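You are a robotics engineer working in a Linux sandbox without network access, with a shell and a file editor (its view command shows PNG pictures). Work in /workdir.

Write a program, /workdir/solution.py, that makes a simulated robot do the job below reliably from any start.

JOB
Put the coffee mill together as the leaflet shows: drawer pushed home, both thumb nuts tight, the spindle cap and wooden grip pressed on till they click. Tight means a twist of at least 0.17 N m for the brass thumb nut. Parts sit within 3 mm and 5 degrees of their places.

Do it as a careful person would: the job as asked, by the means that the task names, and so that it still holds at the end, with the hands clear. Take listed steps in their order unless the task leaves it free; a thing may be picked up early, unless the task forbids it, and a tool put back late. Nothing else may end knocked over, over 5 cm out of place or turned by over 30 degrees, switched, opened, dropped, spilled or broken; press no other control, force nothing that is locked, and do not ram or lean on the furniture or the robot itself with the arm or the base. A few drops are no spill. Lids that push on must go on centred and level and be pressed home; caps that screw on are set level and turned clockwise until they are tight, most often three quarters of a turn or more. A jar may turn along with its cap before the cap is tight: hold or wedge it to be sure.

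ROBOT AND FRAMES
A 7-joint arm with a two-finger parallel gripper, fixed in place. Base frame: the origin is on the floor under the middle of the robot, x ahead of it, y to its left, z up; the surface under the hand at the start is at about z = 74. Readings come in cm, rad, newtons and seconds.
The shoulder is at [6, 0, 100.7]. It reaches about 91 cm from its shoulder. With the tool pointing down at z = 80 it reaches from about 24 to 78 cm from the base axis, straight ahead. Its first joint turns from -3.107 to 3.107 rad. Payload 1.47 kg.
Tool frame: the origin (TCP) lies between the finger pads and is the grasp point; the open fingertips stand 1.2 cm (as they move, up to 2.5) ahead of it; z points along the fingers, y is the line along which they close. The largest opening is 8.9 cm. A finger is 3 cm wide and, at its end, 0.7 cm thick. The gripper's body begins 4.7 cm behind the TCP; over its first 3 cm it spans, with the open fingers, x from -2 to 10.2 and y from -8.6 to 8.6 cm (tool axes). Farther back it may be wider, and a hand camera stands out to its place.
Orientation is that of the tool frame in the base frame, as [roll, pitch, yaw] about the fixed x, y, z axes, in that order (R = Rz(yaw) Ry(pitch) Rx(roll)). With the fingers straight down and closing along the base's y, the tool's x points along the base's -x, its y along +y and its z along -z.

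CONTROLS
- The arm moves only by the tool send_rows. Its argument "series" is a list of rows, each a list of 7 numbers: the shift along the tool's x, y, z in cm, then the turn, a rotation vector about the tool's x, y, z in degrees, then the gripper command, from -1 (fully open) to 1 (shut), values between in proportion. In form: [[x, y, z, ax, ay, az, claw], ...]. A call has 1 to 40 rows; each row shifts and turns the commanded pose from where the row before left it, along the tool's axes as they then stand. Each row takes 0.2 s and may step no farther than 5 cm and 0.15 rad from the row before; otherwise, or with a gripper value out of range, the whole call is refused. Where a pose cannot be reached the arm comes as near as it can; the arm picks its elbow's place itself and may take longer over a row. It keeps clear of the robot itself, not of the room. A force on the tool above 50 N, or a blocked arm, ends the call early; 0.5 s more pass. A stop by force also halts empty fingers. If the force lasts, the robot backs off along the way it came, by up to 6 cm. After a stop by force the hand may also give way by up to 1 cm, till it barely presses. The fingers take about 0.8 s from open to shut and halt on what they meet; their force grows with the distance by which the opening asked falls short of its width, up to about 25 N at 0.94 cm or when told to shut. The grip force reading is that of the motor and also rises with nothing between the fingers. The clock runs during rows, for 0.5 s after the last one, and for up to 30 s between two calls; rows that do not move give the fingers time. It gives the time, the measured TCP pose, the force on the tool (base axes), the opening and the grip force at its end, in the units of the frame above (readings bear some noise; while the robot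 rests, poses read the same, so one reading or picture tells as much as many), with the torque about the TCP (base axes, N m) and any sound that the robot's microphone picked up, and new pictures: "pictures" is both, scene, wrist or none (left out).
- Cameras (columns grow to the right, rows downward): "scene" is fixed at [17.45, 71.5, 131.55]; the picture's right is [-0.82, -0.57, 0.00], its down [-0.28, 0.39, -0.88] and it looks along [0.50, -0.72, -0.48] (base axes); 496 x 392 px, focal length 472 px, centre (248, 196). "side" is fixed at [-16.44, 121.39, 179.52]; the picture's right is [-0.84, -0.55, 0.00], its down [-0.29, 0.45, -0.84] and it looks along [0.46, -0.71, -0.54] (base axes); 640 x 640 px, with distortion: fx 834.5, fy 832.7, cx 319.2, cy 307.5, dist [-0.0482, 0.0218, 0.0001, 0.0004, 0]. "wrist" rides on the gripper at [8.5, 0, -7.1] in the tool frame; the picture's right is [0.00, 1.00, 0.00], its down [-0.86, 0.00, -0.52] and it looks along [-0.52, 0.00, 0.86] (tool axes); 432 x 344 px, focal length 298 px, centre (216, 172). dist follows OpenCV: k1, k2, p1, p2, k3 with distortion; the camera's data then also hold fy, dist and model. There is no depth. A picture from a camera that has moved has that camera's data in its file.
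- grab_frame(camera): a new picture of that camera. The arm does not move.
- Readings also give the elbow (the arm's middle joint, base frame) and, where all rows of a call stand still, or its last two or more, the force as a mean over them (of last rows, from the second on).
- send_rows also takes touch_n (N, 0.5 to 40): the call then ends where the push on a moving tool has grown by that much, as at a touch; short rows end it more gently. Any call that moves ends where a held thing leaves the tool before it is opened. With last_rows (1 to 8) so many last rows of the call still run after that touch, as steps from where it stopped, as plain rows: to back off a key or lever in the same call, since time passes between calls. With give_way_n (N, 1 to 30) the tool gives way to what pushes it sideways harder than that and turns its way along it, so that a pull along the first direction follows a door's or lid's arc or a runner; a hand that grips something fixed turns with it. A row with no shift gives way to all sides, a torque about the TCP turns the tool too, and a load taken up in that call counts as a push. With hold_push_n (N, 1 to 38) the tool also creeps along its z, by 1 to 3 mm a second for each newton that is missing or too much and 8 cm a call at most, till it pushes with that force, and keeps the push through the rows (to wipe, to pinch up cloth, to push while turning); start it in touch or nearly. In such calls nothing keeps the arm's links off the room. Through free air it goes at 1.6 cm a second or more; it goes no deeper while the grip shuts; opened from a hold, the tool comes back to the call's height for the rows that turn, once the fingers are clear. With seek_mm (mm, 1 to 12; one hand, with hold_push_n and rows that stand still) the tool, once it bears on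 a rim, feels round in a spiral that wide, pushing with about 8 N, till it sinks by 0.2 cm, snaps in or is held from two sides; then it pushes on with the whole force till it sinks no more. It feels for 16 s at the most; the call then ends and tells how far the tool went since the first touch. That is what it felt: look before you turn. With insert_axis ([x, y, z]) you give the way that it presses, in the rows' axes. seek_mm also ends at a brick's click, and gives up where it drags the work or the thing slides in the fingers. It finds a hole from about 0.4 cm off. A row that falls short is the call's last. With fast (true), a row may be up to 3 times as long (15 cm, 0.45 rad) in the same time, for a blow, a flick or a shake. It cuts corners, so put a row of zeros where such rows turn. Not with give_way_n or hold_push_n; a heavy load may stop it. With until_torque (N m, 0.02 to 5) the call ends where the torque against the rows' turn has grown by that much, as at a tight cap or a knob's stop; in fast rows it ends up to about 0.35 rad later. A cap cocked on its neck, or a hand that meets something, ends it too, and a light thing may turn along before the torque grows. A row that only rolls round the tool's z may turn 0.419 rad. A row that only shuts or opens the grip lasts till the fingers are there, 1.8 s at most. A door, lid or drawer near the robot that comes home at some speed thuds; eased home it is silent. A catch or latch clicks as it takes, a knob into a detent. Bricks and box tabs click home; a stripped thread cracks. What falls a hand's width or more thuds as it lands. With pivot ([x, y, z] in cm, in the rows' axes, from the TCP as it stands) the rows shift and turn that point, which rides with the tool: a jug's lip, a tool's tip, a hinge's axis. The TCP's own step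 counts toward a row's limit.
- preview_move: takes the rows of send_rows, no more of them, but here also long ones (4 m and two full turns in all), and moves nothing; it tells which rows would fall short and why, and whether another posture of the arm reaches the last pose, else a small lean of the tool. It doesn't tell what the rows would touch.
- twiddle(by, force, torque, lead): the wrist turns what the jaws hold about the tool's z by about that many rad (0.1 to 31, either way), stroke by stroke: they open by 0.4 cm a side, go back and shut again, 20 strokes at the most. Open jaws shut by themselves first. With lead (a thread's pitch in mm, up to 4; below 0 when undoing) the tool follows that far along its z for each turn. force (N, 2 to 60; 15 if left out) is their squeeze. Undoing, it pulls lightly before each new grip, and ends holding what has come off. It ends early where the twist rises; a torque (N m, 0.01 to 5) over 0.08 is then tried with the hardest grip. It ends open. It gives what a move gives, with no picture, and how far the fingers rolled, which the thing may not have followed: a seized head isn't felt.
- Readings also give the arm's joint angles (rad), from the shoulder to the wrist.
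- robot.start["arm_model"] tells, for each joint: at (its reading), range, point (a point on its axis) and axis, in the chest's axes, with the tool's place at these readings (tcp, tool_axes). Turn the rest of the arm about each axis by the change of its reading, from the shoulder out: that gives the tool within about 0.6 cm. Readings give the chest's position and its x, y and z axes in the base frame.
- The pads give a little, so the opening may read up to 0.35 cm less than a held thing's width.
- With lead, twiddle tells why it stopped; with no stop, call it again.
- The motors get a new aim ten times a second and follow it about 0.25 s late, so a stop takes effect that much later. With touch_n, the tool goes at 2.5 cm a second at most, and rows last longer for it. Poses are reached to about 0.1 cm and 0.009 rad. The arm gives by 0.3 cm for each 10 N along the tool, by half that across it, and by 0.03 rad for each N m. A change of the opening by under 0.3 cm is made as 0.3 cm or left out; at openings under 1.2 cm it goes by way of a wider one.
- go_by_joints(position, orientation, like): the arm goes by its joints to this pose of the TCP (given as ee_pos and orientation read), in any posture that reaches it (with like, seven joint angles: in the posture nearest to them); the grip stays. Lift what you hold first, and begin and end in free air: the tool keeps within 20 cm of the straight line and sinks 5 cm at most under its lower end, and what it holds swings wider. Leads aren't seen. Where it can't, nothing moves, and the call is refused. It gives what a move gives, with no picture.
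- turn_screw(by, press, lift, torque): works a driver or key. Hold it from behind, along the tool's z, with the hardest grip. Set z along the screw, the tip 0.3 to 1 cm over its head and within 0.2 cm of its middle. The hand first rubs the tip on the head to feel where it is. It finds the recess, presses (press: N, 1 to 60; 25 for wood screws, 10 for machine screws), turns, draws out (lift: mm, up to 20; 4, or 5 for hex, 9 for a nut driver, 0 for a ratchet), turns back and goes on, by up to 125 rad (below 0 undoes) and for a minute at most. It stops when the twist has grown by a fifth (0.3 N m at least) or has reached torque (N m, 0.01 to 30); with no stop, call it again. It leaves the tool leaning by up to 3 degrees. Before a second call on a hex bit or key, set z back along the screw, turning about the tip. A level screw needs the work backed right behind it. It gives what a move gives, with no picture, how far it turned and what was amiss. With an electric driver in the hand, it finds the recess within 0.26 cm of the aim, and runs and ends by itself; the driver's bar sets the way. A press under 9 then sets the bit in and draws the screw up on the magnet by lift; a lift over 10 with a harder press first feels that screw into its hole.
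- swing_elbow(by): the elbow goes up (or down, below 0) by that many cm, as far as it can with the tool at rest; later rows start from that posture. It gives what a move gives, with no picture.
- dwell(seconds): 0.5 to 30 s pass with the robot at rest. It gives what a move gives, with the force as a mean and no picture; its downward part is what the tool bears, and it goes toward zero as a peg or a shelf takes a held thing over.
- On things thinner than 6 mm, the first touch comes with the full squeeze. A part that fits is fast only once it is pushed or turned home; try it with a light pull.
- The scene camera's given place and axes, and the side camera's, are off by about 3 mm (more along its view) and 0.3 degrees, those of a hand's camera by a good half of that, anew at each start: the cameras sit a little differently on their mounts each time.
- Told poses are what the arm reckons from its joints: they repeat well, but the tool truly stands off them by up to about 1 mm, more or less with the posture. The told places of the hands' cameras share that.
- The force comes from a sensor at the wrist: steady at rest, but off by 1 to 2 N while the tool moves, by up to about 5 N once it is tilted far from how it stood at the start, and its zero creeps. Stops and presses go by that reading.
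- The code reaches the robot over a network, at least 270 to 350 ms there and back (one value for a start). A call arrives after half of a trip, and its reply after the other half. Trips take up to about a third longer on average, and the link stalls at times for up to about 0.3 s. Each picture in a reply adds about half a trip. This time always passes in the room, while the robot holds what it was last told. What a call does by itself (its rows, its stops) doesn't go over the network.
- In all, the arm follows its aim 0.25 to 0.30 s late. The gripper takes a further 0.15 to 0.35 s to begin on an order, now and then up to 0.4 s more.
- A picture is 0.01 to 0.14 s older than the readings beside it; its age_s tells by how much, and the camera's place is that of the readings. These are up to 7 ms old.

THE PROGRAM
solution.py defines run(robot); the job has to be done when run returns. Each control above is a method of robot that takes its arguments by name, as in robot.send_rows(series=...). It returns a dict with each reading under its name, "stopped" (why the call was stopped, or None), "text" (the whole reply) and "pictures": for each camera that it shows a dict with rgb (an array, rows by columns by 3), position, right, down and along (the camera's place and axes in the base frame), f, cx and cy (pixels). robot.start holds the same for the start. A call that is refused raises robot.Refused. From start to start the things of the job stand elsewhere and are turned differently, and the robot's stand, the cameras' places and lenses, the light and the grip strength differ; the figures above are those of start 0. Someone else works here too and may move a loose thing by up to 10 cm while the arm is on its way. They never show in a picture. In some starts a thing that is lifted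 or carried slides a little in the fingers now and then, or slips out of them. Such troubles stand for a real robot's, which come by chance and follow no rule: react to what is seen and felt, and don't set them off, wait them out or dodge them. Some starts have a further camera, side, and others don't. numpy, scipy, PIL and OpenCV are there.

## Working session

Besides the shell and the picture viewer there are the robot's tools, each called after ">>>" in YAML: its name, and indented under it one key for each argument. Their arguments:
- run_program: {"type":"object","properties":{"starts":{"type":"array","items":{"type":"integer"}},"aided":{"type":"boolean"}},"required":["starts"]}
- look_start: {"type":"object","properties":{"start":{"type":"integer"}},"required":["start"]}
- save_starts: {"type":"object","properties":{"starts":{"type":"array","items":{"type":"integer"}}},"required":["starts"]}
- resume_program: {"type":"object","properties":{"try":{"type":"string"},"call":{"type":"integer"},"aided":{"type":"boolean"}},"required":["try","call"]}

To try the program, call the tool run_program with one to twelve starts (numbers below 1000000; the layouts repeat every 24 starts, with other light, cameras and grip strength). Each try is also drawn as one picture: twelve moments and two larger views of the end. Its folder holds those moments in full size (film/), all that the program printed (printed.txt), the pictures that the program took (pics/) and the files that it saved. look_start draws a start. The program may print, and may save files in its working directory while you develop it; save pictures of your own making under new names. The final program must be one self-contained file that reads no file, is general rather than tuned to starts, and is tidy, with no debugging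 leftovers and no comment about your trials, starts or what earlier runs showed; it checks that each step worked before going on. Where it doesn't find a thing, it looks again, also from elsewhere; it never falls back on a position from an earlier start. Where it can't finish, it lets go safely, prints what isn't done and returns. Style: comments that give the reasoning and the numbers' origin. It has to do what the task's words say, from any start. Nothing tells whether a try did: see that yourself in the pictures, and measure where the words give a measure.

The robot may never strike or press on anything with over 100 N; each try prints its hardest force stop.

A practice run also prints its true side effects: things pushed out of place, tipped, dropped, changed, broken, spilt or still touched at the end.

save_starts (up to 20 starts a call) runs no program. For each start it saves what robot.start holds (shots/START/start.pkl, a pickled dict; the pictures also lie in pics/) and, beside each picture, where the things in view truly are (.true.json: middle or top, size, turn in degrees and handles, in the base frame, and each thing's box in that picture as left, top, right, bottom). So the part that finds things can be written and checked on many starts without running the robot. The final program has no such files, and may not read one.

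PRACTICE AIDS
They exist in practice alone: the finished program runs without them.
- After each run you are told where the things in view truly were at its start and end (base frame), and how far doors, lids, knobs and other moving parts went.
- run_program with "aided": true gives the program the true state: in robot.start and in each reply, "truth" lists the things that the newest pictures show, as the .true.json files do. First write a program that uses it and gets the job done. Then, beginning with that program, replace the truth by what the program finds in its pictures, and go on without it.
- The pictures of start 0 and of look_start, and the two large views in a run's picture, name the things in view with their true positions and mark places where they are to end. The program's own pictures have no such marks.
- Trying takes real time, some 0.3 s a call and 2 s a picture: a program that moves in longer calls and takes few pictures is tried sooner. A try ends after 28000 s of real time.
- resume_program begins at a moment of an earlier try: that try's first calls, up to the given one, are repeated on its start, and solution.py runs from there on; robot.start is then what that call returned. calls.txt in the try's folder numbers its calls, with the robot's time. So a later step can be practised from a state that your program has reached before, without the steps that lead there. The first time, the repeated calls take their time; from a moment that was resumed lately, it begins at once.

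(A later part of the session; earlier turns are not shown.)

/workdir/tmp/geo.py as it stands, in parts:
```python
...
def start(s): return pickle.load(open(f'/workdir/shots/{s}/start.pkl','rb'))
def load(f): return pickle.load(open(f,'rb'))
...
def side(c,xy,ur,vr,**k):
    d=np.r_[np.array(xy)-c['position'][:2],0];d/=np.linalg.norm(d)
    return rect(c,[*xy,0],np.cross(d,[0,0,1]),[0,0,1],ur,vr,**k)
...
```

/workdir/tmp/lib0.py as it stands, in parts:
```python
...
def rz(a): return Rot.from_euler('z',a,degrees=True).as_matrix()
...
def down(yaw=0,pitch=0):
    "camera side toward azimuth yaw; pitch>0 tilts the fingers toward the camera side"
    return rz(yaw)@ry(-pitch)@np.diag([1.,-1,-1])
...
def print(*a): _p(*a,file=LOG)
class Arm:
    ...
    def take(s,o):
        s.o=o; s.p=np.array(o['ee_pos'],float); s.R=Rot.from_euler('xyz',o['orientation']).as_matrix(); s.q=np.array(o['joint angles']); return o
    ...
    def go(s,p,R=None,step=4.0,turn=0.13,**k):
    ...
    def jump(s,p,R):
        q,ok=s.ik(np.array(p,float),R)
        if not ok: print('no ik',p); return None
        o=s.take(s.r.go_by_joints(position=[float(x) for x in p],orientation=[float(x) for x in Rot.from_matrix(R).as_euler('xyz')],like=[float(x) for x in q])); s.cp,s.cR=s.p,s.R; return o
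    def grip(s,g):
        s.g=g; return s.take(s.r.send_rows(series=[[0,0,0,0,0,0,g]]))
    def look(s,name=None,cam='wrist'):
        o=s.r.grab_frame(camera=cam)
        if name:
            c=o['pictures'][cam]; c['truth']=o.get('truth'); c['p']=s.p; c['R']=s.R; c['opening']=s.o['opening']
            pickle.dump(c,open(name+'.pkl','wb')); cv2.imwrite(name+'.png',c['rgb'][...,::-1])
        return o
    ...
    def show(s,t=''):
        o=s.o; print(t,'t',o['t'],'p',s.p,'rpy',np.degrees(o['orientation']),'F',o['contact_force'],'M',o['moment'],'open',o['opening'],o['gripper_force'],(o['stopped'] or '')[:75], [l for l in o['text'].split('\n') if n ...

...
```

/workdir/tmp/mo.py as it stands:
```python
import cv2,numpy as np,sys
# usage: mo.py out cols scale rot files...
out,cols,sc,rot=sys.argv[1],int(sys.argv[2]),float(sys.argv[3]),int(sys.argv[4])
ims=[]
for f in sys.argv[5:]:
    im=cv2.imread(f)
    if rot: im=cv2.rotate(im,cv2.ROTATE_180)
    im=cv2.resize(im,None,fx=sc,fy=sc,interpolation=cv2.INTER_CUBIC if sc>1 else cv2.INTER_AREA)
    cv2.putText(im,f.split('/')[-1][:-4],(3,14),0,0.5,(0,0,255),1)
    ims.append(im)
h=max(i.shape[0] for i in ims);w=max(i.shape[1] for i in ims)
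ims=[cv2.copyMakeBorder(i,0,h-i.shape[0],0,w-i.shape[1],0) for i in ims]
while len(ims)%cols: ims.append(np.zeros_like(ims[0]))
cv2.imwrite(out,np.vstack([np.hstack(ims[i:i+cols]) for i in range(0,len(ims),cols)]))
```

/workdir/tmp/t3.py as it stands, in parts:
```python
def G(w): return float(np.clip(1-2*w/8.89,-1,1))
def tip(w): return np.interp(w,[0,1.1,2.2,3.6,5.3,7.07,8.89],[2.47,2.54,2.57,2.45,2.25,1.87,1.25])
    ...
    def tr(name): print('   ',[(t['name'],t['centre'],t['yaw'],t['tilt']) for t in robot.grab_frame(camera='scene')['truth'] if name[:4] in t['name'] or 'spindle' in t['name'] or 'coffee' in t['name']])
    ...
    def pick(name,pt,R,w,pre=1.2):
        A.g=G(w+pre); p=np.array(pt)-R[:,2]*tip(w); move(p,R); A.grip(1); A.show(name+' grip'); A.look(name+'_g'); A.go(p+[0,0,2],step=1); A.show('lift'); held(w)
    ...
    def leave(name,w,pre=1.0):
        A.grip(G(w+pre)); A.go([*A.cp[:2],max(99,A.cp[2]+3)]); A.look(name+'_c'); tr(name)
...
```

View /workdir/tmp/z.png

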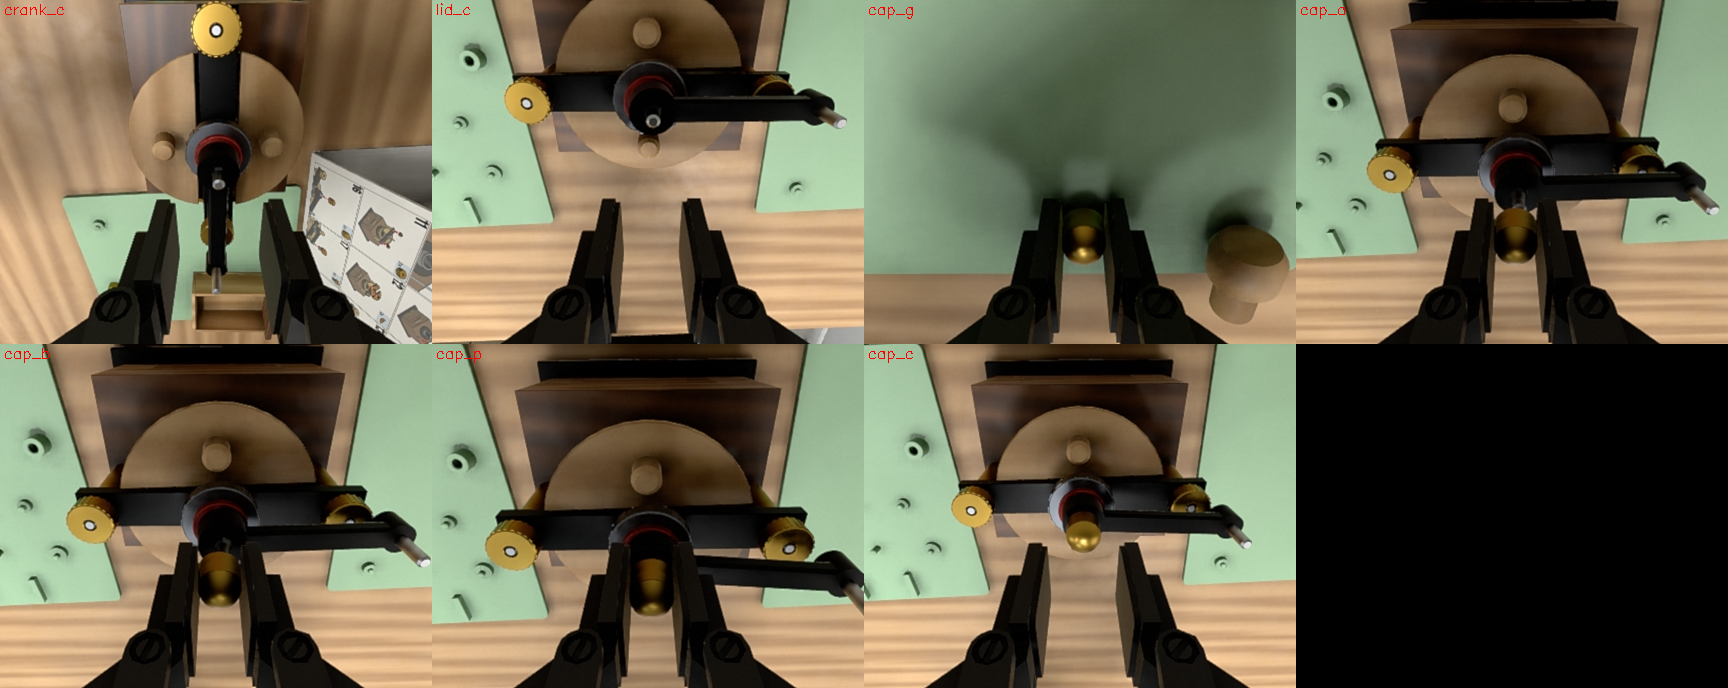

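```bash
cd /workdir
cp tmp/t3a.py tmp/t3.py; cat >> tmp/t3.py <<'EOF'
    def press(c,z,R):
        A.g=1; A.go([*c,z+4.5],R); A.grip(1); A.go([*c,z+1.5],step=.15,touch_n=4); A.show(f'top at {A.p[2]-2.47:.2f}')
        for F in (10,20,30,38):
            o=A.take(robot.send_rows(series=[[0,0,0,0,0,0,1]]*15,hold_push_n=F)); A.show(f'press {F} top {A.p[2]-2.47:.2f}')
            if 'click' in A.o['text']: print(A.o['text']); break
        A.cp,A.cR=A.p,A.R
        A.go([*c,z+4.5],R)
    press(M+[.05,0],94,down(-3)); A.g=G(4); A.go([*M,101]); A.look('cap_d'); tr('crank')
    A.go([52,-10,101],down(0))
    R=down(0,-25)
    A.g=G(4.2); A.go([50,-30,95],down(0)); A.go([50,-43,90],R)
    p=np.array([50.3,-43.1,75.6])-R[:,2]*tip(3); A.go(p+[0,0,4]); A.look('g0'); A.go(p,step=.5); A.grip(1); A.show('grip'); A.look('g1'); A.go(p+[0,0,8]); A.look('g2')
    A.go([50,-30,103],down(0,20)); A.go([55,-15,104],down(0,65)); A.look('g3')
EOF
cat tmp/lib0.py tmp/t3.py > solution.py
```

```text
(no output)
```

>>> resume_program:
  try: "025_start85"
  call: 493
  aided: true

```text
start 85: the program ran to its end; ended at 1132 s after 24 calls; force stops 1, the hardest at 52 N; side effects: mill grip is still touched; picture: runs/026_start85/film.png
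truly, at the start (base frame, cm): coffee mill middle [68.6, -6.4, 81.9], turned -93.0 degrees; ring burr middle [73.3, 16.7, 76.1], turned 145.0 degrees; mill spindle middle [69.5, 10.5, 81.4], turned -90.0 degrees; coil spring middle [61.9, 26.2, 75.8], turned 46.0 degrees; spring collar middle [63.0, 14.5, 75.8], turned -90.0 degrees; bean hopper middle [72.3, 27.8, 76.9], turned -90.0 degrees; brass pillar middle [70.6, 38.7, 76.3], turned 28.0 degrees; hopper lid middle [75.1, -26.2, 75.9], turned -90.0 degrees; brass pillar middle [73.3, 6.6, 76.3], turned 100.0 degrees; hopper lid middle [67.3, -26.2, 75.9], turned -90.0 degrees; iron bridge middle [51.0, 21.0, 76.0], turned -90.0 degrees; bearing bush middle [57.0, 20.0, 75.5], turned -90.0 degrees; setting wheel middle [56.5, 13.0, 75.8], turned -90.0 degrees; fibre washer middle [52.0, -24.0, 75.7], turned -90.0 degrees; crank handle middle [58.5, -26.0, 76.4], turned -90.0 degrees; mill drawer middle [70.7, -39.4, 77.2], turned 85.0 degrees
truly, at the end (base frame, cm): coffee mill middle [68.6, -6.4, 81.9], turned -93.0 degrees; bean hopper middle [68.9, -6.4, 85.5], turned -111.0 degrees; brass pillar middle [68.5, -13.2, 85.3], turned -11.0 degrees; hopper lid middle [72.4, -6.4, 88.4], turned -91.0 degrees; brass pillar middle [69.2, 0.4, 85.3], turned -129.0 degrees; hopper lid middle [65.7, -6.2, 88.4], turned 87.0 degrees; iron bridge middle [68.9, -6.5, 88.1], turned -93.0 degrees; setting wheel middle [68.9, -6.5, 89.7], turned -87.0 degrees; fibre washer middle [68.9, -6.6, 90.3], turned -87.0 degrees; crank handle middle [68.4, -10.7, 91.9], turned -97.0 degrees; mill drawer middle [70.7, -39.4, 77.2], turned 85.0 degrees; brass thumb nut middle [69.2, 0.4, 89.2], turned -79.0 degrees; brass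 thumb nut middle [68.5, -13.2, 89.2], turned 118.0 degrees; spindle cap middle [68.9, -6.7, 93.1], turned -83.0 degrees; wooden grip middle [56.6, -14.9, 101.9], turned 167.0 degrees; green crank board middle [63.5, -33.0, 74.9], turned -90.0 degrees
```

```bash
cd /workdir; d=runs/026_start85; cat $d/log.txt | cut -c1-330; tail -1 $d/calls.txt; python tmp/mo.py tmp/z.png 4 1 0 $(ls -tr $d/*.png | grep -v film)
```

```text
top at 93.81 t 1090.2 p [69.05 -6.41 96.28] rpy [179.79   0.    -3.09] F [0.1, 0.2, 1.0] M [-0.03, 0.06, -0.01] open 0.0 22.3 stopped in row 20: the force on the tool changed by as much as was asked; t ['stops so far: 1, the hardest at 52 N']
press 10 top 93.78 t 1094.2 p [69.06 -6.42 96.25] rpy [179.68  -0.63  -3.09] F [0.4, -0.1, 9.5] M [0.0, 0.08, -0.02] open 0.0 21.9  ['mean force: [-0.09, -0.23, 9.06]', 'stops so far: 1, the hardest at 52 N']
press 20 top 93.78 t 1098.0 p [69.21 -6.48 96.25] rpy [179.56  -1.09  -3.09] F [-2.3, 0.0, 19.9] M [-0.09, 0.15, 0.0] open 0.0 21.9  ['mean force: [-2.44, 0.03, 18.87]', 'stops so far: 1, the hardest at 52 N']
press 30 top 93.76 t 1101.9 p [69.23 -6.47 96.23] rpy [179.51  -1.49  -3.21] F [-5.5, -0.1, 29.7] M [-0.09, 0.23, -0.02] open 0.0 21.9  ['mean force: [-5.41, -0.05, 29.01]', 'heard: snap', 'stops so far: 1, the hardest at 52 N']
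press 38 top 93.74 t 1105.8 p [69.25 -6.48 96.21] rpy [179.51  -1.66  -3.21] F [-9.4, 0.3, 37.3] M [-0.08, 0.3, -0.02] open 0.0 21.6  ['mean force: [-9.34, 0.34, 37.25]', 'stops so far: 1, the hardest at 52 N']
    [('coffee mill', [68.6, -6.4, 81.9], -93.0, 0), ('crank handle', [68.4, -10.7, 91.9], -97.0, 5), ('spindle cap', [68.9, -6.7, 93.1], -83.0, 2), ('green crank board', [63.5, -33.0, 74.9], -90.0, 0)]
grip t 1123.6 p [ 51.34 -43.1   77.68] rpy [179.91  25.38  -0.11] F [1.2, -0.5, 4.9] M [0.08, 0.1, -0.03] open 2.75 27.6  ['mean force: [0.92, -0.63, 4.68]', 'stops so far: 1, the hardest at 52 N']
517 1131.7 s grab_frame
```

View /workdir/tmp/z.png

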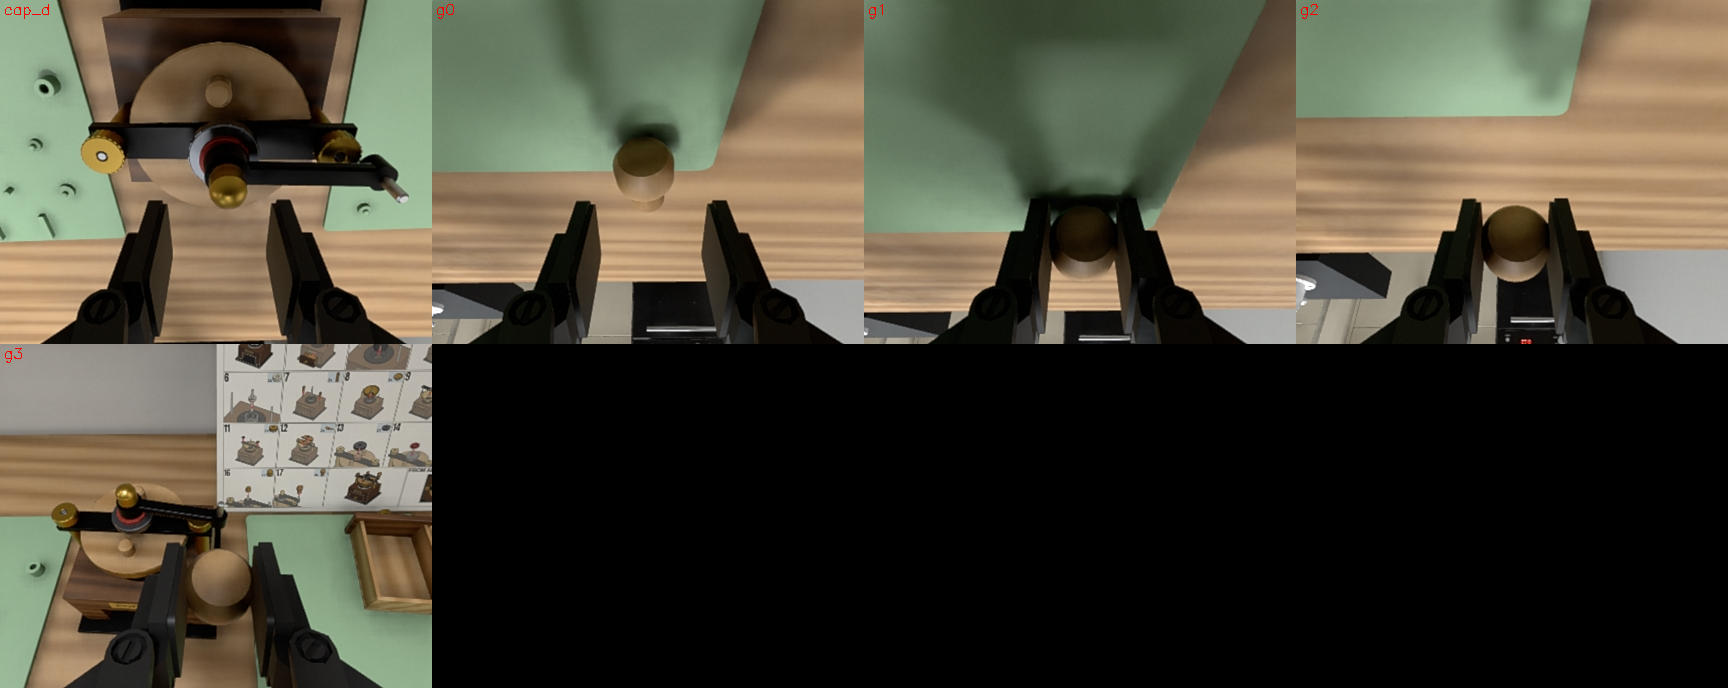

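```bash
cd /workdir
cd tmp; python -c "
from geo import *
for n in ('g0','g1','g2','g3','cap_d'):
    c=load(f'../runs/026_start85/{n}.pkl'); print(n,c['p'],[t for t in c['truth'] if any(k in t['name'] for k in ('grip','cap','crank','nut','board'))])"
```

```text
g0 [ 51.29 -43.08  81.22] [{'name': 'crank handle', 'centre': [68.4, -10.7, 91.9], 'size': [10.5, 2.4, 3.2], 'yaw': -97.0, 'tilt': 5, 'foot_top_z': [89.8, 94.0]}, {'name': 'brass thumb nut', 'centre': [69.2, 0.4, 89.2], 'size': [2.4, 2.4, 1.4], 'yaw': -79.0, 'tilt': 0, 'foot_top_z': [88.5, 89.9]}, {'name': 'brass thumb nut', 'centre': [68.5, -13.2, 89.2], 'size': [2.4, 2.4, 1.4], 'yaw': 118.0, 'tilt': 0, 'foot_top_z': [88.5, 89.9]}, {'name': 'spindle cap', 'centre': [68.9, -6.7, 93.1], 'size': [1.8, 1.8, 1.8], 'yaw': -83.0, 'tilt': 2, 'foot_top_z': [92.2, 94.0]}, {'name': 'wooden grip', 'centre': [49.6, -42.8, 76.2], 'size': [2.8, 2.8, 4.0], 'yaw': 93.0, 'tilt': 90, 'foot_top_z': [74.4, 78.0]}, {'name': 'green crank board', 'centre': [63.5, -33.0, 74.9], 'size': [27.0, 31.0, 1.9], 'yaw': -90.0, 'tilt': 0, 'foot_top_z': [74.0, 75.9]}]
g1 [ 51.34 -43.1   77.68] [{'name': 'crank handle', 'centre': [68.4, -10.7, 91.9], 'size': [10.5, 2.4, 3.2], 'yaw': -97.0, 'tilt': 5, 'foot_top_z': [89.8, 94.0]}, {'name': 'brass thumb nut', 'centre': [69.2, 0.4, 89.2], 'size': [2.4, 2.4, 1.4], 'yaw': -79.0, 'tilt': 0, 'foot_top_z': [88.5, 89.9]}, {'name': 'brass thumb nut', 'centre': [68.5, -13.2, 89.2], 'size': [2.4, 2.4, 1.4], 'yaw': 118.0, 'tilt': 0, 'foot_top_z': [88.5, 89.9]}, {'name': 'spindle cap', 'centre': [68.9, -6.7, 93.1], 'size': [1.8, 1.8, 1.8], 'yaw': -83.0, 'tilt': 2, 'foot_top_z': [92.2, 94.0]}, {'name': 'wooden grip', 'centre': [49.6, -43.0, 76.1], 'size': [2.8, 2.8, 4.0], 'yaw': 92.0, 'tilt': 89, 'foot_top_z': [74.4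, 77.9]}, {'name': 'green crank board', 'centre': [63.5, -33.0, 74.9], 'size': [27.0, 31.0, 1.9], 'yaw': -90.0, 'tilt': 0, 'foot_top_z': [74.0, 75.9]}]
g2 [ 51.28 -43.08  85.26] [{'name': 'crank handle', 'centre': [68.4, -10.7, 91.9], 'size': [10.5, 2.4, 3.2], 'yaw': -97.0, 'tilt': 5, 'foot_top_z': [89.8, 94.0]}, {'name': 'brass thumb nut', 'centre': [69.2, 0.4, 89.2], 'size': [2.4, 2.4, 1.4], 'yaw': -79.0, 'tilt': 0, 'foot_top_z': [88.5, 89.9]}, {'name': 'brass thumb nut', 'centre': [68.5, -13.2, 89.2], 'size': [2.4, 2.4, 1.4], 'yaw': 118.0, 'tilt': 0, 'foot_top_z': [88.5, 89.9]}, {'name': 'spindle cap', 'centre': [68.9, -6.7, 93.1], 'size': [1.8, 1.8, 1.8], 'yaw': -83.0, 'tilt': 2, 'foot_top_z': [92.2, 94.0]}, {'name': 'wooden grip', 'centre': [49.5, -43.0, 83.9], 'size': [2.8, 2.8, 4.0], 'yaw': 91.0, 'tilt': 89, 'foot_top_z': [82.1, 85.6]}, {'name': 'green crank board', 'centre': [63.5, -33.0, 74.9], 'size': [27.0, 31.0, 1.9], 'yaw': -90.0, 'tilt': 0, 'foot_top_z': [74.0, 75.9]}]
g3 [ 54.98 -14.99 103.71] [{'name': 'crank handle', 'centre': [68.4, -10.7, 91.9], 'size': [10.5, 2.4, 3.2], 'yaw': -97.0, 'tilt': 5, 'foot_top_z': [89.8, 94.0]}, {'name': 'brass thumb nut', 'centre': [69.2, 0.4, 89.2], 'size': [2.4, 2.4, 1.4], 'yaw': -79.0, 'tilt': 0, 'foot_top_z': [88.5, 89.9]}, {'name': 'brass thumb nut', 'centre': [68.5, -13.2, 89.2], 'size': [2.4, 2.4, 1.4], 'yaw': 118.0, 'tilt': 0, 'foot_top_z': [88.5, 89.9]}, {'name': 'spindle cap', 'centre': [68.9, -6.7, 93.1], 'size': [1.8, 1.8, 1.8], 'yaw': -83.0, 'tilt': 2, 'foot_top_z': [92.2, 94.0]}, {'name': 'wooden grip', 'centre': [56.6, -14.9, 101.9], 'size': [2.8, 2.8, 4.0], 'yaw': 167.0, 'tilt': 3, 'foot_top_z': [99.8, 104.0]}, {'name': 'green crank board', 'centre': [63.5, -33.0, 74.9], 'size': [27.0, 31.0, 1.9], 'yaw': -90.0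, 'tilt': 0, 'foot_top_z': [74.0, 75.9]}]
cap_d [68.75 -6.38 97.89] [{'name': 'crank handle', 'centre': [68.4, -10.7, 91.9], 'size': [10.5, 2.4, 3.2], 'yaw': -97.0, 'tilt': 5, 'foot_top_z': [89.8, 94.0]}, {'name': 'brass thumb nut', 'centre': [69.2, 0.4, 89.2], 'size': [2.4, 2.4, 1.4], 'yaw': -79.0, 'tilt': 0, 'foot_top_z': [88.5, 89.9]}, {'name': 'brass thumb nut', 'centre': [68.5, -13.2, 89.2], 'size': [2.4, 2.4, 1.4], 'yaw': 118.0, 'tilt': 0, 'foot_top_z': [88.5, 89.9]}, {'name': 'spindle cap', 'centre': [68.9, -6.7, 93.1], 'size': [1.8, 1.8, 1.8], 'yaw': -83.0, 'tilt': 2, 'foot_top_z': [92.2, 94.0]}, {'name': 'wooden grip', 'centre': [49.6, -42.8, 76.2], 'size': [2.8, 2.8, 4.0], 'yaw': 93.0, 'tilt': 90, 'foot_top_z': [74.4, 78.0]}, {'name': 'green crank board', 'centre': [63.5, -33.0, 74.9], 'size': [27.0, 31.0, 1.9], 'yaw': -90.0, 'tilt': 0, 'foot_top_z': [74.0, 75.9]}]
```

```bash
cd /workdir; cp tmp/t3a.py tmp/t3.py; cat >> tmp/t3.py <<'EOF'
    def press(c,z,R):
        A.g=1; A.go([*c,z+4.5],R); A.grip(1); A.go([*c,z+.5],step=.15,touch_n=4); A.show(f'top at {A.p[2]-2.47:.2f}')
        for F in (10,20,30,38):
            o=A.take(robot.send_rows(series=[[0,0,0,0,0,0,1]]*15,hold_push_n=F)); A.show(f'press {F} top {A.p[2]-2.47:.2f}')
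            if 'heard' in A.o['text']: break
        A.cp,A.cR=A.p,A.R
        A.go([*c,z+4.5],R)
    A.g=1
    off=np.array([1.62,.09,-1.81]); pin=np.array([67.83,-15.3,93.0])
    A.go(pin+[0,0,6]-off); A.go(pin+[0,0,2.5]-off); A.look('a'); tr('grip')
    for i in range(2):
        A.go(pin+[0,.1,-.5]-off,step=.15,touch_n=4); A.show(f'foot {(A.p+off)[2]-2:.2f}')
    A.look('b'); tr('grip')
    A.grip(G(4)); A.go(A.cp+[-3,0,6]); A.look('c'); tr('grip')
    A.go([62,-15,102],down(-3))
    press([67.8,-15.45],96,down(-3)); A.g=G(4); A.go([66,-12,103]); A.look('d'); tr('grip'); tr('crank'); tr('cap')
EOF
cat tmp/lib0.py tmp/t3.py > solution.py
```

```text
(no output)
```

>>> resume_program:
  try: "026_start85"
  call: 517
  aided: true

```text
start 85: the program ran to its end; ended at 1168 s after 23 calls; force stops 0; side effects: none; picture: runs/027_start85/film.png
truly, at the start (base frame, cm): coffee mill middle [68.6, -6.4, 81.9], turned -93.0 degrees; ring burr middle [73.3, 16.7, 76.1], turned 145.0 degrees; mill spindle middle [69.5, 10.5, 81.4], turned -90.0 degrees; coil spring middle [61.9, 26.2, 75.8], turned 46.0 degrees; spring collar middle [63.0, 14.5, 75.8], turned -90.0 degrees; bean hopper middle [72.3, 27.8, 76.9], turned -90.0 degrees; brass pillar middle [70.6, 38.7, 76.3], turned 28.0 degrees; hopper lid middle [75.1, -26.2, 75.9], turned -90.0 degrees; brass pillar middle [73.3, 6.6, 76.3], turned 100.0 degrees; hopper lid middle [67.3, -26.2, 75.9], turned -90.0 degrees; iron bridge middle [51.0, 21.0, 76.0], turned -90.0 degrees; bearing bush middle [57.0, 20.0, 75.5], turned -90.0 degrees; setting wheel middle [56.5, 13.0, 75.8], turned -90.0 degrees; fibre washer middle [52.0, -24.0, 75.7], turned -90.0 degrees; crank handle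 middle [58.5, -26.0, 76.4], turned -90.0 degrees; mill drawer middle [70.7, -39.4, 77.2], turned 85.0 degrees
truly, at the end (base frame, cm): coffee mill middle [68.6, -6.4, 81.9], turned -93.0 degrees; mill spindle middle [68.9, -6.5, 86.7], turned -97.0 degrees; bean hopper middle [68.9, -6.4, 85.5], turned -111.0 degrees; brass pillar middle [68.5, -13.2, 85.3], turned -11.0 degrees; hopper lid middle [72.4, -6.4, 88.4], turned -91.0 degrees; brass pillar middle [69.2, 0.4, 85.3], turned -129.0 degrees; hopper lid middle [65.7, -6.2, 88.4], turned 87.0 degrees; iron bridge middle [68.9, -6.5, 88.1], turned -93.0 degrees; setting wheel middle [68.9, -6.6, 89.7], turned -87.0 degrees; fibre washer middle [68.9, -6.6, 90.3], turned -87.0 degrees; crank handle middle [68.4, -10.7, 91.8], turned -97.0 degrees; mill drawer middle [70.7, -39.4, 77.2], turned 85.0 degrees; brass thumb nut middle [69.2, 0.4, 89.2], turned -79.0 degrees; brass thumb nut middle [68.5, -13.2, 89.2], turned 118.0 degrees; spindle cap middle [68.9, -6.7, 93.1], turned -84.0 degrees; wooden grip middle [67.8, -15.3, 93.2], turned 164.0 degrees
```

```bash
cd /workdir; d=runs/027_start85; cat $d/log.txt | cut -c1-330; tail -1 $d/calls.txt; python tmp/mo.py tmp/z.png 4 1 0 $(ls -tr $d/*.png | grep -v film)
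```

```text
    [('coffee mill', [68.6, -6.4, 81.9], -93.0, 0), ('spindle cap', [68.9, -6.7, 93.1], -83.0, 2), ('wooden grip', [67.7, -15.3, 95.6], 167.0, 3)]
foot 91.36 t 1141.0 p [ 66.15 -15.4   95.17] rpy [-179.91  -65.09   -0.11] F [-0.5, 0.7, 1.5] M [0.04, 0.0, -0.07] open 2.75 28.1 stopped in row 19: the force on the tool changed by as much as was asked; t ['stops so far: 1, the hardest at 52 N']
foot 91.35 t 1142.7 p [ 66.17 -15.4   95.16] rpy [-179.79  -65.37   -0.17] F [-0.4, 0.7, 1.5] M [0.02, 0.0, -0.08] open 2.75 28.2 stopped in row 4: the force on the tool changed by as much as was asked; th ['stops so far: 1, the hardest at 52 N']
    [('coffee mill', [68.6, -6.4, 81.9], -93.0, 0), ('spindle cap', [68.9, -6.7, 93.1], -84.0, 2), ('wooden grip', [67.8, -15.3, 93.4], 167.0, 3)]
    [('coffee mill', [68.6, -6.4, 81.9], -93.0, 0), ('spindle cap', [68.9, -6.7, 93.1], -84.0, 2), ('wooden grip', [67.8, -15.4, 93.4], 165.0, 5)]
top at 95.29 t 1158.6 p [ 67.88 -15.5   97.76] rpy [180.02   0.    -2.98] F [0.8, 0.7, 0.9] M [-0.11, 0.1, 0.0] open 0.0 21.5 stopped in row 22: the force on the tool changed by as much as was asked; t ['stops so far: 1, the hardest at 52 N']
press 10 top 95.14 t 1162.5 p [ 67.87 -15.47  97.61] rpy [179.97  -0.57  -2.92] F [0.2, 0.6, 9.9] M [-0.1, 0.13, 0.02] open 0.0 21.0  ['mean force: [0.2, 0.74, 8.71]', 'heard: snap', 'stops so far: 1, the hardest at 52 N']
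    [('coffee mill', [68.6, -6.4, 81.9], -93.0, 0), ('mill spindle', [68.9, -6.5, 86.7], -97.0, 2), ('spindle cap', [68.9, -6.7, 93.1], -84.0, 2), ('wooden grip', [67.8, -15.3, 93.2], 164.0, 5)]
    [('coffee mill', [68.6, -6.4, 81.9], -93.0, 0), ('mill spindle', [68.9, -6.5, 86.7], -97.0, 2), ('crank handle', [68.4, -10.7, 91.8], -97.0, 5), ('spindle cap', [68.9, -6.7, 93.1], -84.0, 2)]
    [('coffee mill', [68.6, -6.4, 81.9], -93.0, 0), ('mill spindle', [68.9, -6.5, 86.7], -97.0, 2), ('spindle cap', [68.9, -6.7, 93.1], -84.0, 2)]
540 1167.3 s grab_frame
```

View /workdir/tmp/z.png

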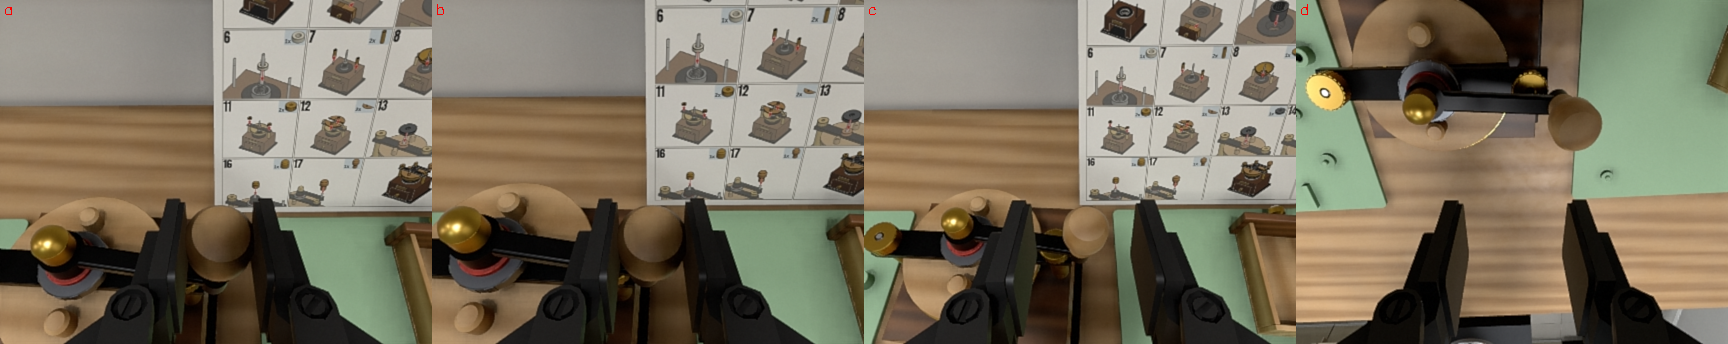

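```bash
cd /workdir
cp tmp/t3a.py tmp/t3.py; cat >> tmp/t3.py <<'EOF'
    A.jump([50,-20,100],down(0))
    c=np.array([70.7,-39.4,0]); f=rz(-5)[:,0]
    R=down(85)
    pick('dr',c-7.02*f+[0,0,77.0],R,.45,2); tr('drawer')
    A.go(A.cp+[0,0,5]); A.go([50,-35,88]); A.go([48,-20,88],down(0)); A.go([52,-6,88],down(-93)); tr('drawer')
    A.go([52,-6,77.5],step=.2,touch_n=4); A.show('down'); leave('drawer',.45,2)
    t=[t for t in robot.grab_frame(camera='scene')['truth'] if 'drawer' in t['name']][0]
    c=np.array([*t['centre'][:2],0]); f=rz(t['yaw']-90)[:,0]
    pick('dr2',c+4.55*f+[0,0,77.6],down(t['yaw']),1.0,2); tr('drawer')
    f=-np.r_[ey,0]; z=77.6+1.15+tip(1); m=np.r_[M,z]
    A.go(m+f*(6.6+11.3+.5+.7),down(-93)); A.look('in0'); tr('drawer')
    A.go(m+f*(6.6+3.5),step=.4,touch_n=5); A.show('in'); A.look('in1'); tr('drawer')
    A.grip(G(2)); A.go(A.cp+[0,0,4]); tr('drawer'); A.look('in2')
    A.g=1; m=np.r_[M,76.9+2.47]; A.go(m+f*16+[0,0,5],down(-3)); A.go(m+f*16); A.look('in3')
    for F in (3,6,10,15):
        A.go(m+f*9,step=.2,touch_n=F); A.show(f'push {F} {(A.p-m)@f:.2f}'); tr('drawer')
    A.go(A.cp+f*3); A.go(A.cp+[0,0,12]); A.look('in4')
EOF
cat tmp/lib0.py tmp/t3.py > solution.py
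```

```text
(no output)
```

>>> run_program:
  starts: [85]
  aided: true

```text
start 85: the program ran to its end; ended at 85 s after 51 calls; force stops 0; side effects: none; picture: runs/028_start85/film.png
truly, at the start (base frame, cm): coffee mill middle [68.6, -6.4, 81.9], turned -93.0 degrees; ring burr middle [73.3, 16.7, 76.1], turned 145.0 degrees; mill spindle middle [69.5, 10.5, 81.4], turned -90.0 degrees; coil spring middle [61.9, 26.2, 75.8], turned 46.0 degrees; spring collar middle [63.0, 14.5, 75.8], turned -90.0 degrees; bean hopper middle [72.3, 27.8, 76.9], turned -90.0 degrees; brass pillar middle [70.6, 38.7, 76.3], turned 28.0 degrees; hopper lid middle [75.1, -26.2, 75.9], turned -90.0 degrees; brass pillar middle [73.3, 6.6, 76.3], turned 100.0 degrees; hopper lid middle [67.3, -26.2, 75.9], turned -90.0 degrees; iron bridge middle [51.0, 21.0, 76.0], turned -90.0 degrees; bearing bush middle [57.0, 20.0, 75.5], turned -90.0 degrees; setting wheel middle [56.5, 13.0, 75.8], turned -90.0 degrees; fibre washer middle [52.0, -24.0, 75.7], turned -90.0 degrees; crank handle middle [58.5, -26.0, 76.4], turned -90.0 degrees; mill drawer middle [70.7, -39.4, 77.2], turned 85.0 degrees
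truly, at the end (base frame, cm): coffee mill middle [68.6, -6.4, 81.9], turned -93.0 degrees; ring burr middle [73.3, 16.7, 76.1], turned 145.0 degrees; mill spindle middle [69.5, 10.5, 81.4], turned -90.0 degrees; coil spring middle [61.9, 26.2, 75.8], turned 46.0 degrees; spring collar middle [63.0, 14.5, 75.8], turned -90.0 degrees; bean hopper middle [72.3, 27.8, 76.9], turned -90.0 degrees; brass pillar middle [70.6, 38.7, 76.3], turned 28.0 degrees; hopper lid middle [75.1, -26.2, 75.9], turned -90.0 degrees; brass pillar middle [73.3, 6.6, 76.3], turned 100.0 degrees; hopper lid middle [67.3, -26.2, 75.9], turned -90.0 degrees; iron bridge middle [51.0, 21.0, 76.0], turned -90.0 degrees; bearing bush middle [57.0, 20.0, 75.5], turned -90.0 degrees; setting wheel middle [56.5, 13.0, 75.8], turned -90.0 degrees; fibre washer middle [52.0, -24.0, 75.7], turned -90.0 degrees; crank handle middle [58.5, -26.0, 76.4], turned -90.0 degrees; mill drawer middle [66.5, -6.2, 77.6], turned -93.0 degrees
```

```bash
cd /workdir; d=runs/028_start85; cat $d/log.txt | sed "s/('mill spindle[^)]*), //" | cut -c1-330; tail -1 $d/calls.txt; python tmp/mo.py tmp/z.png 4 1 0 $(ls -tr $d/*.png | grep -v film)
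```

```text
dr grip t 11.9 p [ 63.64 -38.77  79.41] rpy [-180.02    0.11   85.2 ] F [-0.3, -0.5, 0.3] M [0.07, -0.05, 0.03] open 0.48 27.0  ['mean force: [-0.32, -0.4, 0.3]']
lift t 13.7 p [ 63.65 -38.69  81.4 ] rpy [-179.91   -0.17   85.08] F [-0.4, 0.0, -1.2] M [0.05, 0.02, 0.0] open 0.48 26.7  []
    [('coffee mill', [68.6, -6.4, 81.9], -93.0, 0), ('mill drawer', [70.7, -39.4, 79.2], 85.0, 0)]
    [('coffee mill', [68.6, -6.4, 81.9], -93.0, 0), ('mill drawer', [45.0, -5.5, 85.6], -93.0, 0)]
down t 35.9 p [52.05 -6.05 78.62] rpy [179.91   0.11 -92.93] F [-1.0, 0.0, 0.7] M [0.1, -0.1, 0.02] open 0.48 26.8 stopped in row 9: the force on the tool changed by as much as was asked; th []
    [('coffee mill', [68.6, -6.4, 81.9], -93.0, 0), ('mill drawer', [45.1, -5.5, 76.4], -93.0, 0)]
dr2 grip t 47.5 p [40.57 -5.26 80.1 ] rpy [179.97  -0.11 -93.39] F [-0.3, -0.1, 0.0] M [0.0, -0.04, 0.01] open 0.99 27.6  ['mean force: [-0.42, 0.02, 0.22]']
lift t 49.5 p [40.57 -5.25 82.16] rpy [179.91  -0.11 -93.39] F [-0.4, 0.4, -1.1] M [-0.06, -0.01, 0.0] open 0.99 28.0  []
    [('coffee mill', [68.6, -6.4, 81.9], -93.0, 0), ('mill drawer', [45.2, -5.5, 78.4], -93.0, 0)]
    [('coffee mill', [68.6, -6.4, 81.9], -93.0, 0), ('mill drawer', [54.5, -5.6, 77.6], -93.0, 0)]
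in t 58.2 p [58.84 -5.86 81.28] rpy [179.97  -0.11 -92.88] F [-0.4, 0.1, -1.0] M [-0.02, -0.02, 0.0] open 0.99 28.0  []
    [('coffee mill', [68.6, -6.4, 81.9], -93.0, 0), ('mill drawer', [63.5, -6.0, 77.7], -93.0, 0)]
    [('coffee mill', [68.6, -6.4, 81.9], -93.0, 0), ('mill drawer', [63.5, -6.0, 77.6], -93.0, 0)]
push 3 11.17 t 74.3 p [57.75 -5.82 79.34] rpy [179.97  -0.4   -3.21] F [-0.4, 0.6, 0.0] M [-0.07, 0.02, 0.0] open 0.0 22.2 stopped in row 27: the force on the tool changed by as much as was asked; t []
    [('coffee mill', [68.6, -6.4, 81.9], -93.0, 0), ('mill drawer', [66.5, -6.2, 77.6], -93.0, 0)]
push 6 11.16 t 76.3 p [57.76 -5.82 79.38] rpy [-180.02   -0.11   -3.21] F [-0.8, 0.5, 0.1] M [-0.04, 0.02, 0.0] open 0.0 22.3 stopped in row 3: the force on the tool changed by as much as was asked; th []
    [('coffee mill', [68.6, -6.4, 81.9], -93.0, 0), ('mill drawer', [66.5, -6.2, 77.6], -93.0, 0)]
push 10 11.15 t 78.4 p [57.77 -5.82 79.38] rpy [179.91   0.29  -3.21] F [-0.6, 0.5, 0.3] M [-0.05, 0.03, 0.0] open 0.0 22.8 stopped in row 4: the force on the tool changed by as much as was asked; th []
    [('coffee mill', [68.6, -6.4, 81.9], -93.0, 0), ('mill drawer', [66.5, -6.2, 77.6], -93.0, 0)]
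push 15 11.15 t 80.8 p [57.76 -5.84 79.34] rpy [-180.02    0.17   -3.04] F [-1.5, 0.4, 0.1] M [-0.06, -0.07, 0.0] open 0.0 21.8 stopped in row 5: the force on the tool changed by as much as was asked; th []
    [('coffee mill', [68.6, -6.4, 81.9], -93.0, 0), ('mill drawer', [66.5, -6.2, 77.6], -93.0, 0)]
51 84.2 s grab_frame
```

View /workdir/tmp/z.png

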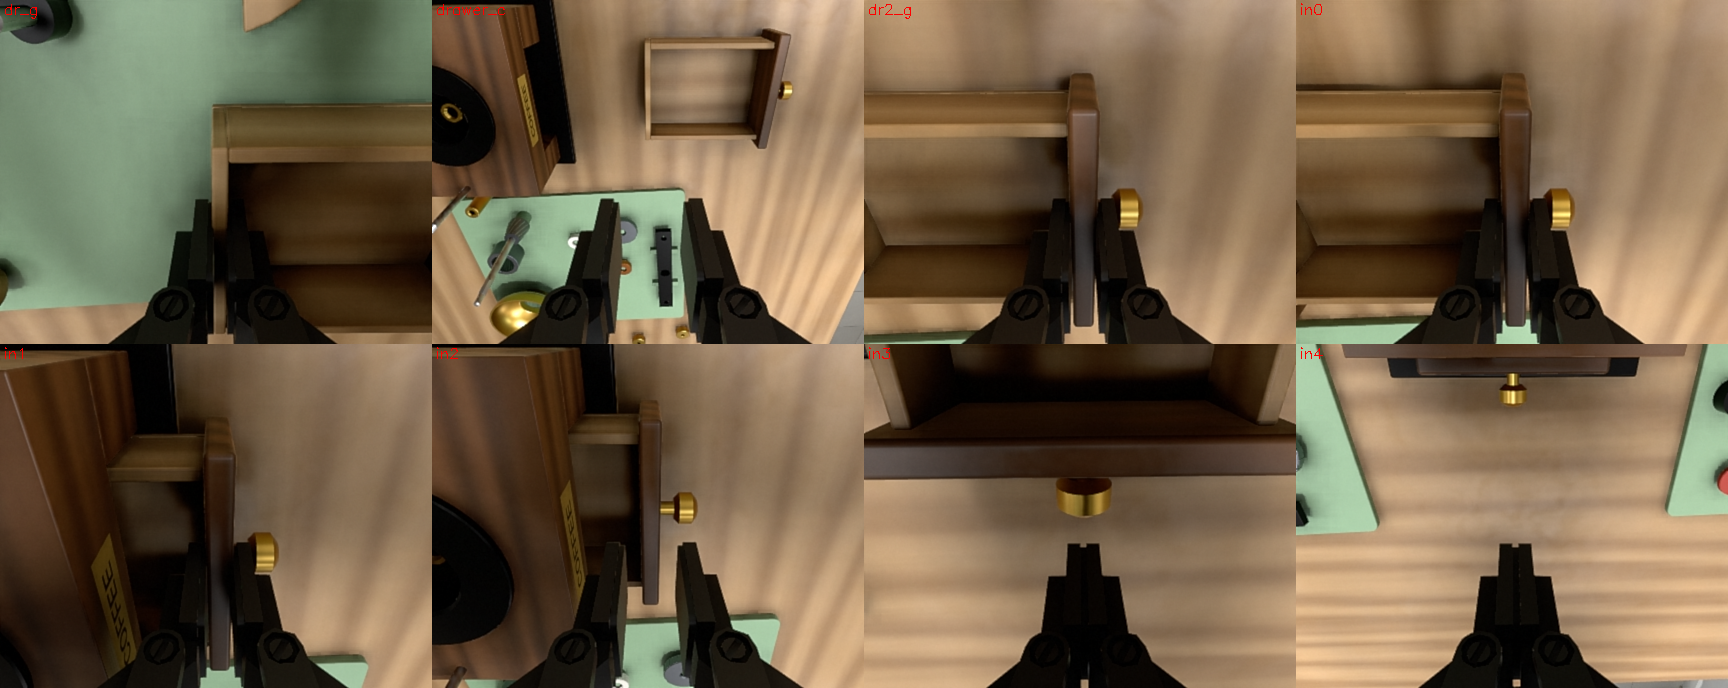

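```bash
cd /workdir
df -h /workdir | tail -1; du -sh runs; ls runs/028_start85/pics | head -6; cat runs/028_start85/pics/$(ls runs/028_start85/pics | grep wrist.json | sed -n 2p); python -c "
import pickle,numpy as np
np.set_printoptions(precision=4,suppress=True,linewidth=150)
d=pickle.load(open('shots/0/start.pkl','rb'))
for k,v in d['arm_model'].items(): print(k,np.array(v))
c=d['pictures']['wrist']; print({k:v for k,v in c.items() if k!='rgb'}); print([k for k in d])
"
```

```text
/dev/vda        252G  1.9G   80G   3% /
342M	runs
000_scene.json
000_scene.png
000_side.json
000_side.png
000_wrist.json
000_wrist.png
{"position": [64.35, -30.3, 86.39], "right": [0.9965, -0.0828, -0.0023], "down": [-0.0696, -0.852, 0.5188], "along": [-0.045, -0.5169, -0.8549], "f": 298.1, "cx": 216.0, "cy": 172.0, "age_s": 0.037}at [ 1.4261 -0.8666 -0.7924  2.1419 -0.577   1.6713 -2.362 ]
range [[-3.0543  3.0543]
 [-2.0246  2.0595]
 [-3.0543  3.0543]
 [-0.0524  3.1591]
 [-3.0543  3.0543]
 [-1.6581  3.1067]
 [-3.0543  3.0543]]
point [[  6.     0.     0.  ]
 [  6.     0.     0.  ]
 [  2.78 -22.1   18.97]
 [  6.82 -20.27  21.78]
 [ 33.56   0.23  31.68]
 [ 33.56   0.23  31.68]
 [ 38.96   5.58  21.98]]
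axis [[ 0.      0.      1.    ]
 [-0.9896  0.1441  0.    ]
 [-0.1098 -0.7542  0.6474]
 [-0.6285  0.5573  0.5426]
 [ 0.7072  0.6999  0.1003]
 [-0.7034  0.7108 -0.0002]
 [ 0.0001 -0.0002 -1.    ]]
slides [False False False False False False False]
tcp [38.96  5.58  7.  ]
tool_axes [[-1.     -0.0006 -0.0001]
 [-0.0006  1.     -0.0002]
 [ 0.0001 -0.0002 -1.    ]]
{'position': array([ 30.44,   5.57, 114.7 ]), 'right': array([-0.0026,  1.    ,  0.0014]), 'down': array([0.8559, 0.0014, 0.5171]), 'along': array([ 0.5171,  0.0024, -0.8559]), 'f': 298.1, 'cx': 216.0, 'cy': 172.0, 'age_s': 0.034}
['stopped', 'text', 't', 'ee_pos', 'orientation', 'contact_force', 'moment', 'opening', 'gripper_force', 'joint angles', 'elbow', 'chest position', 'chest axes', 'pictures', 'arm_model']
```

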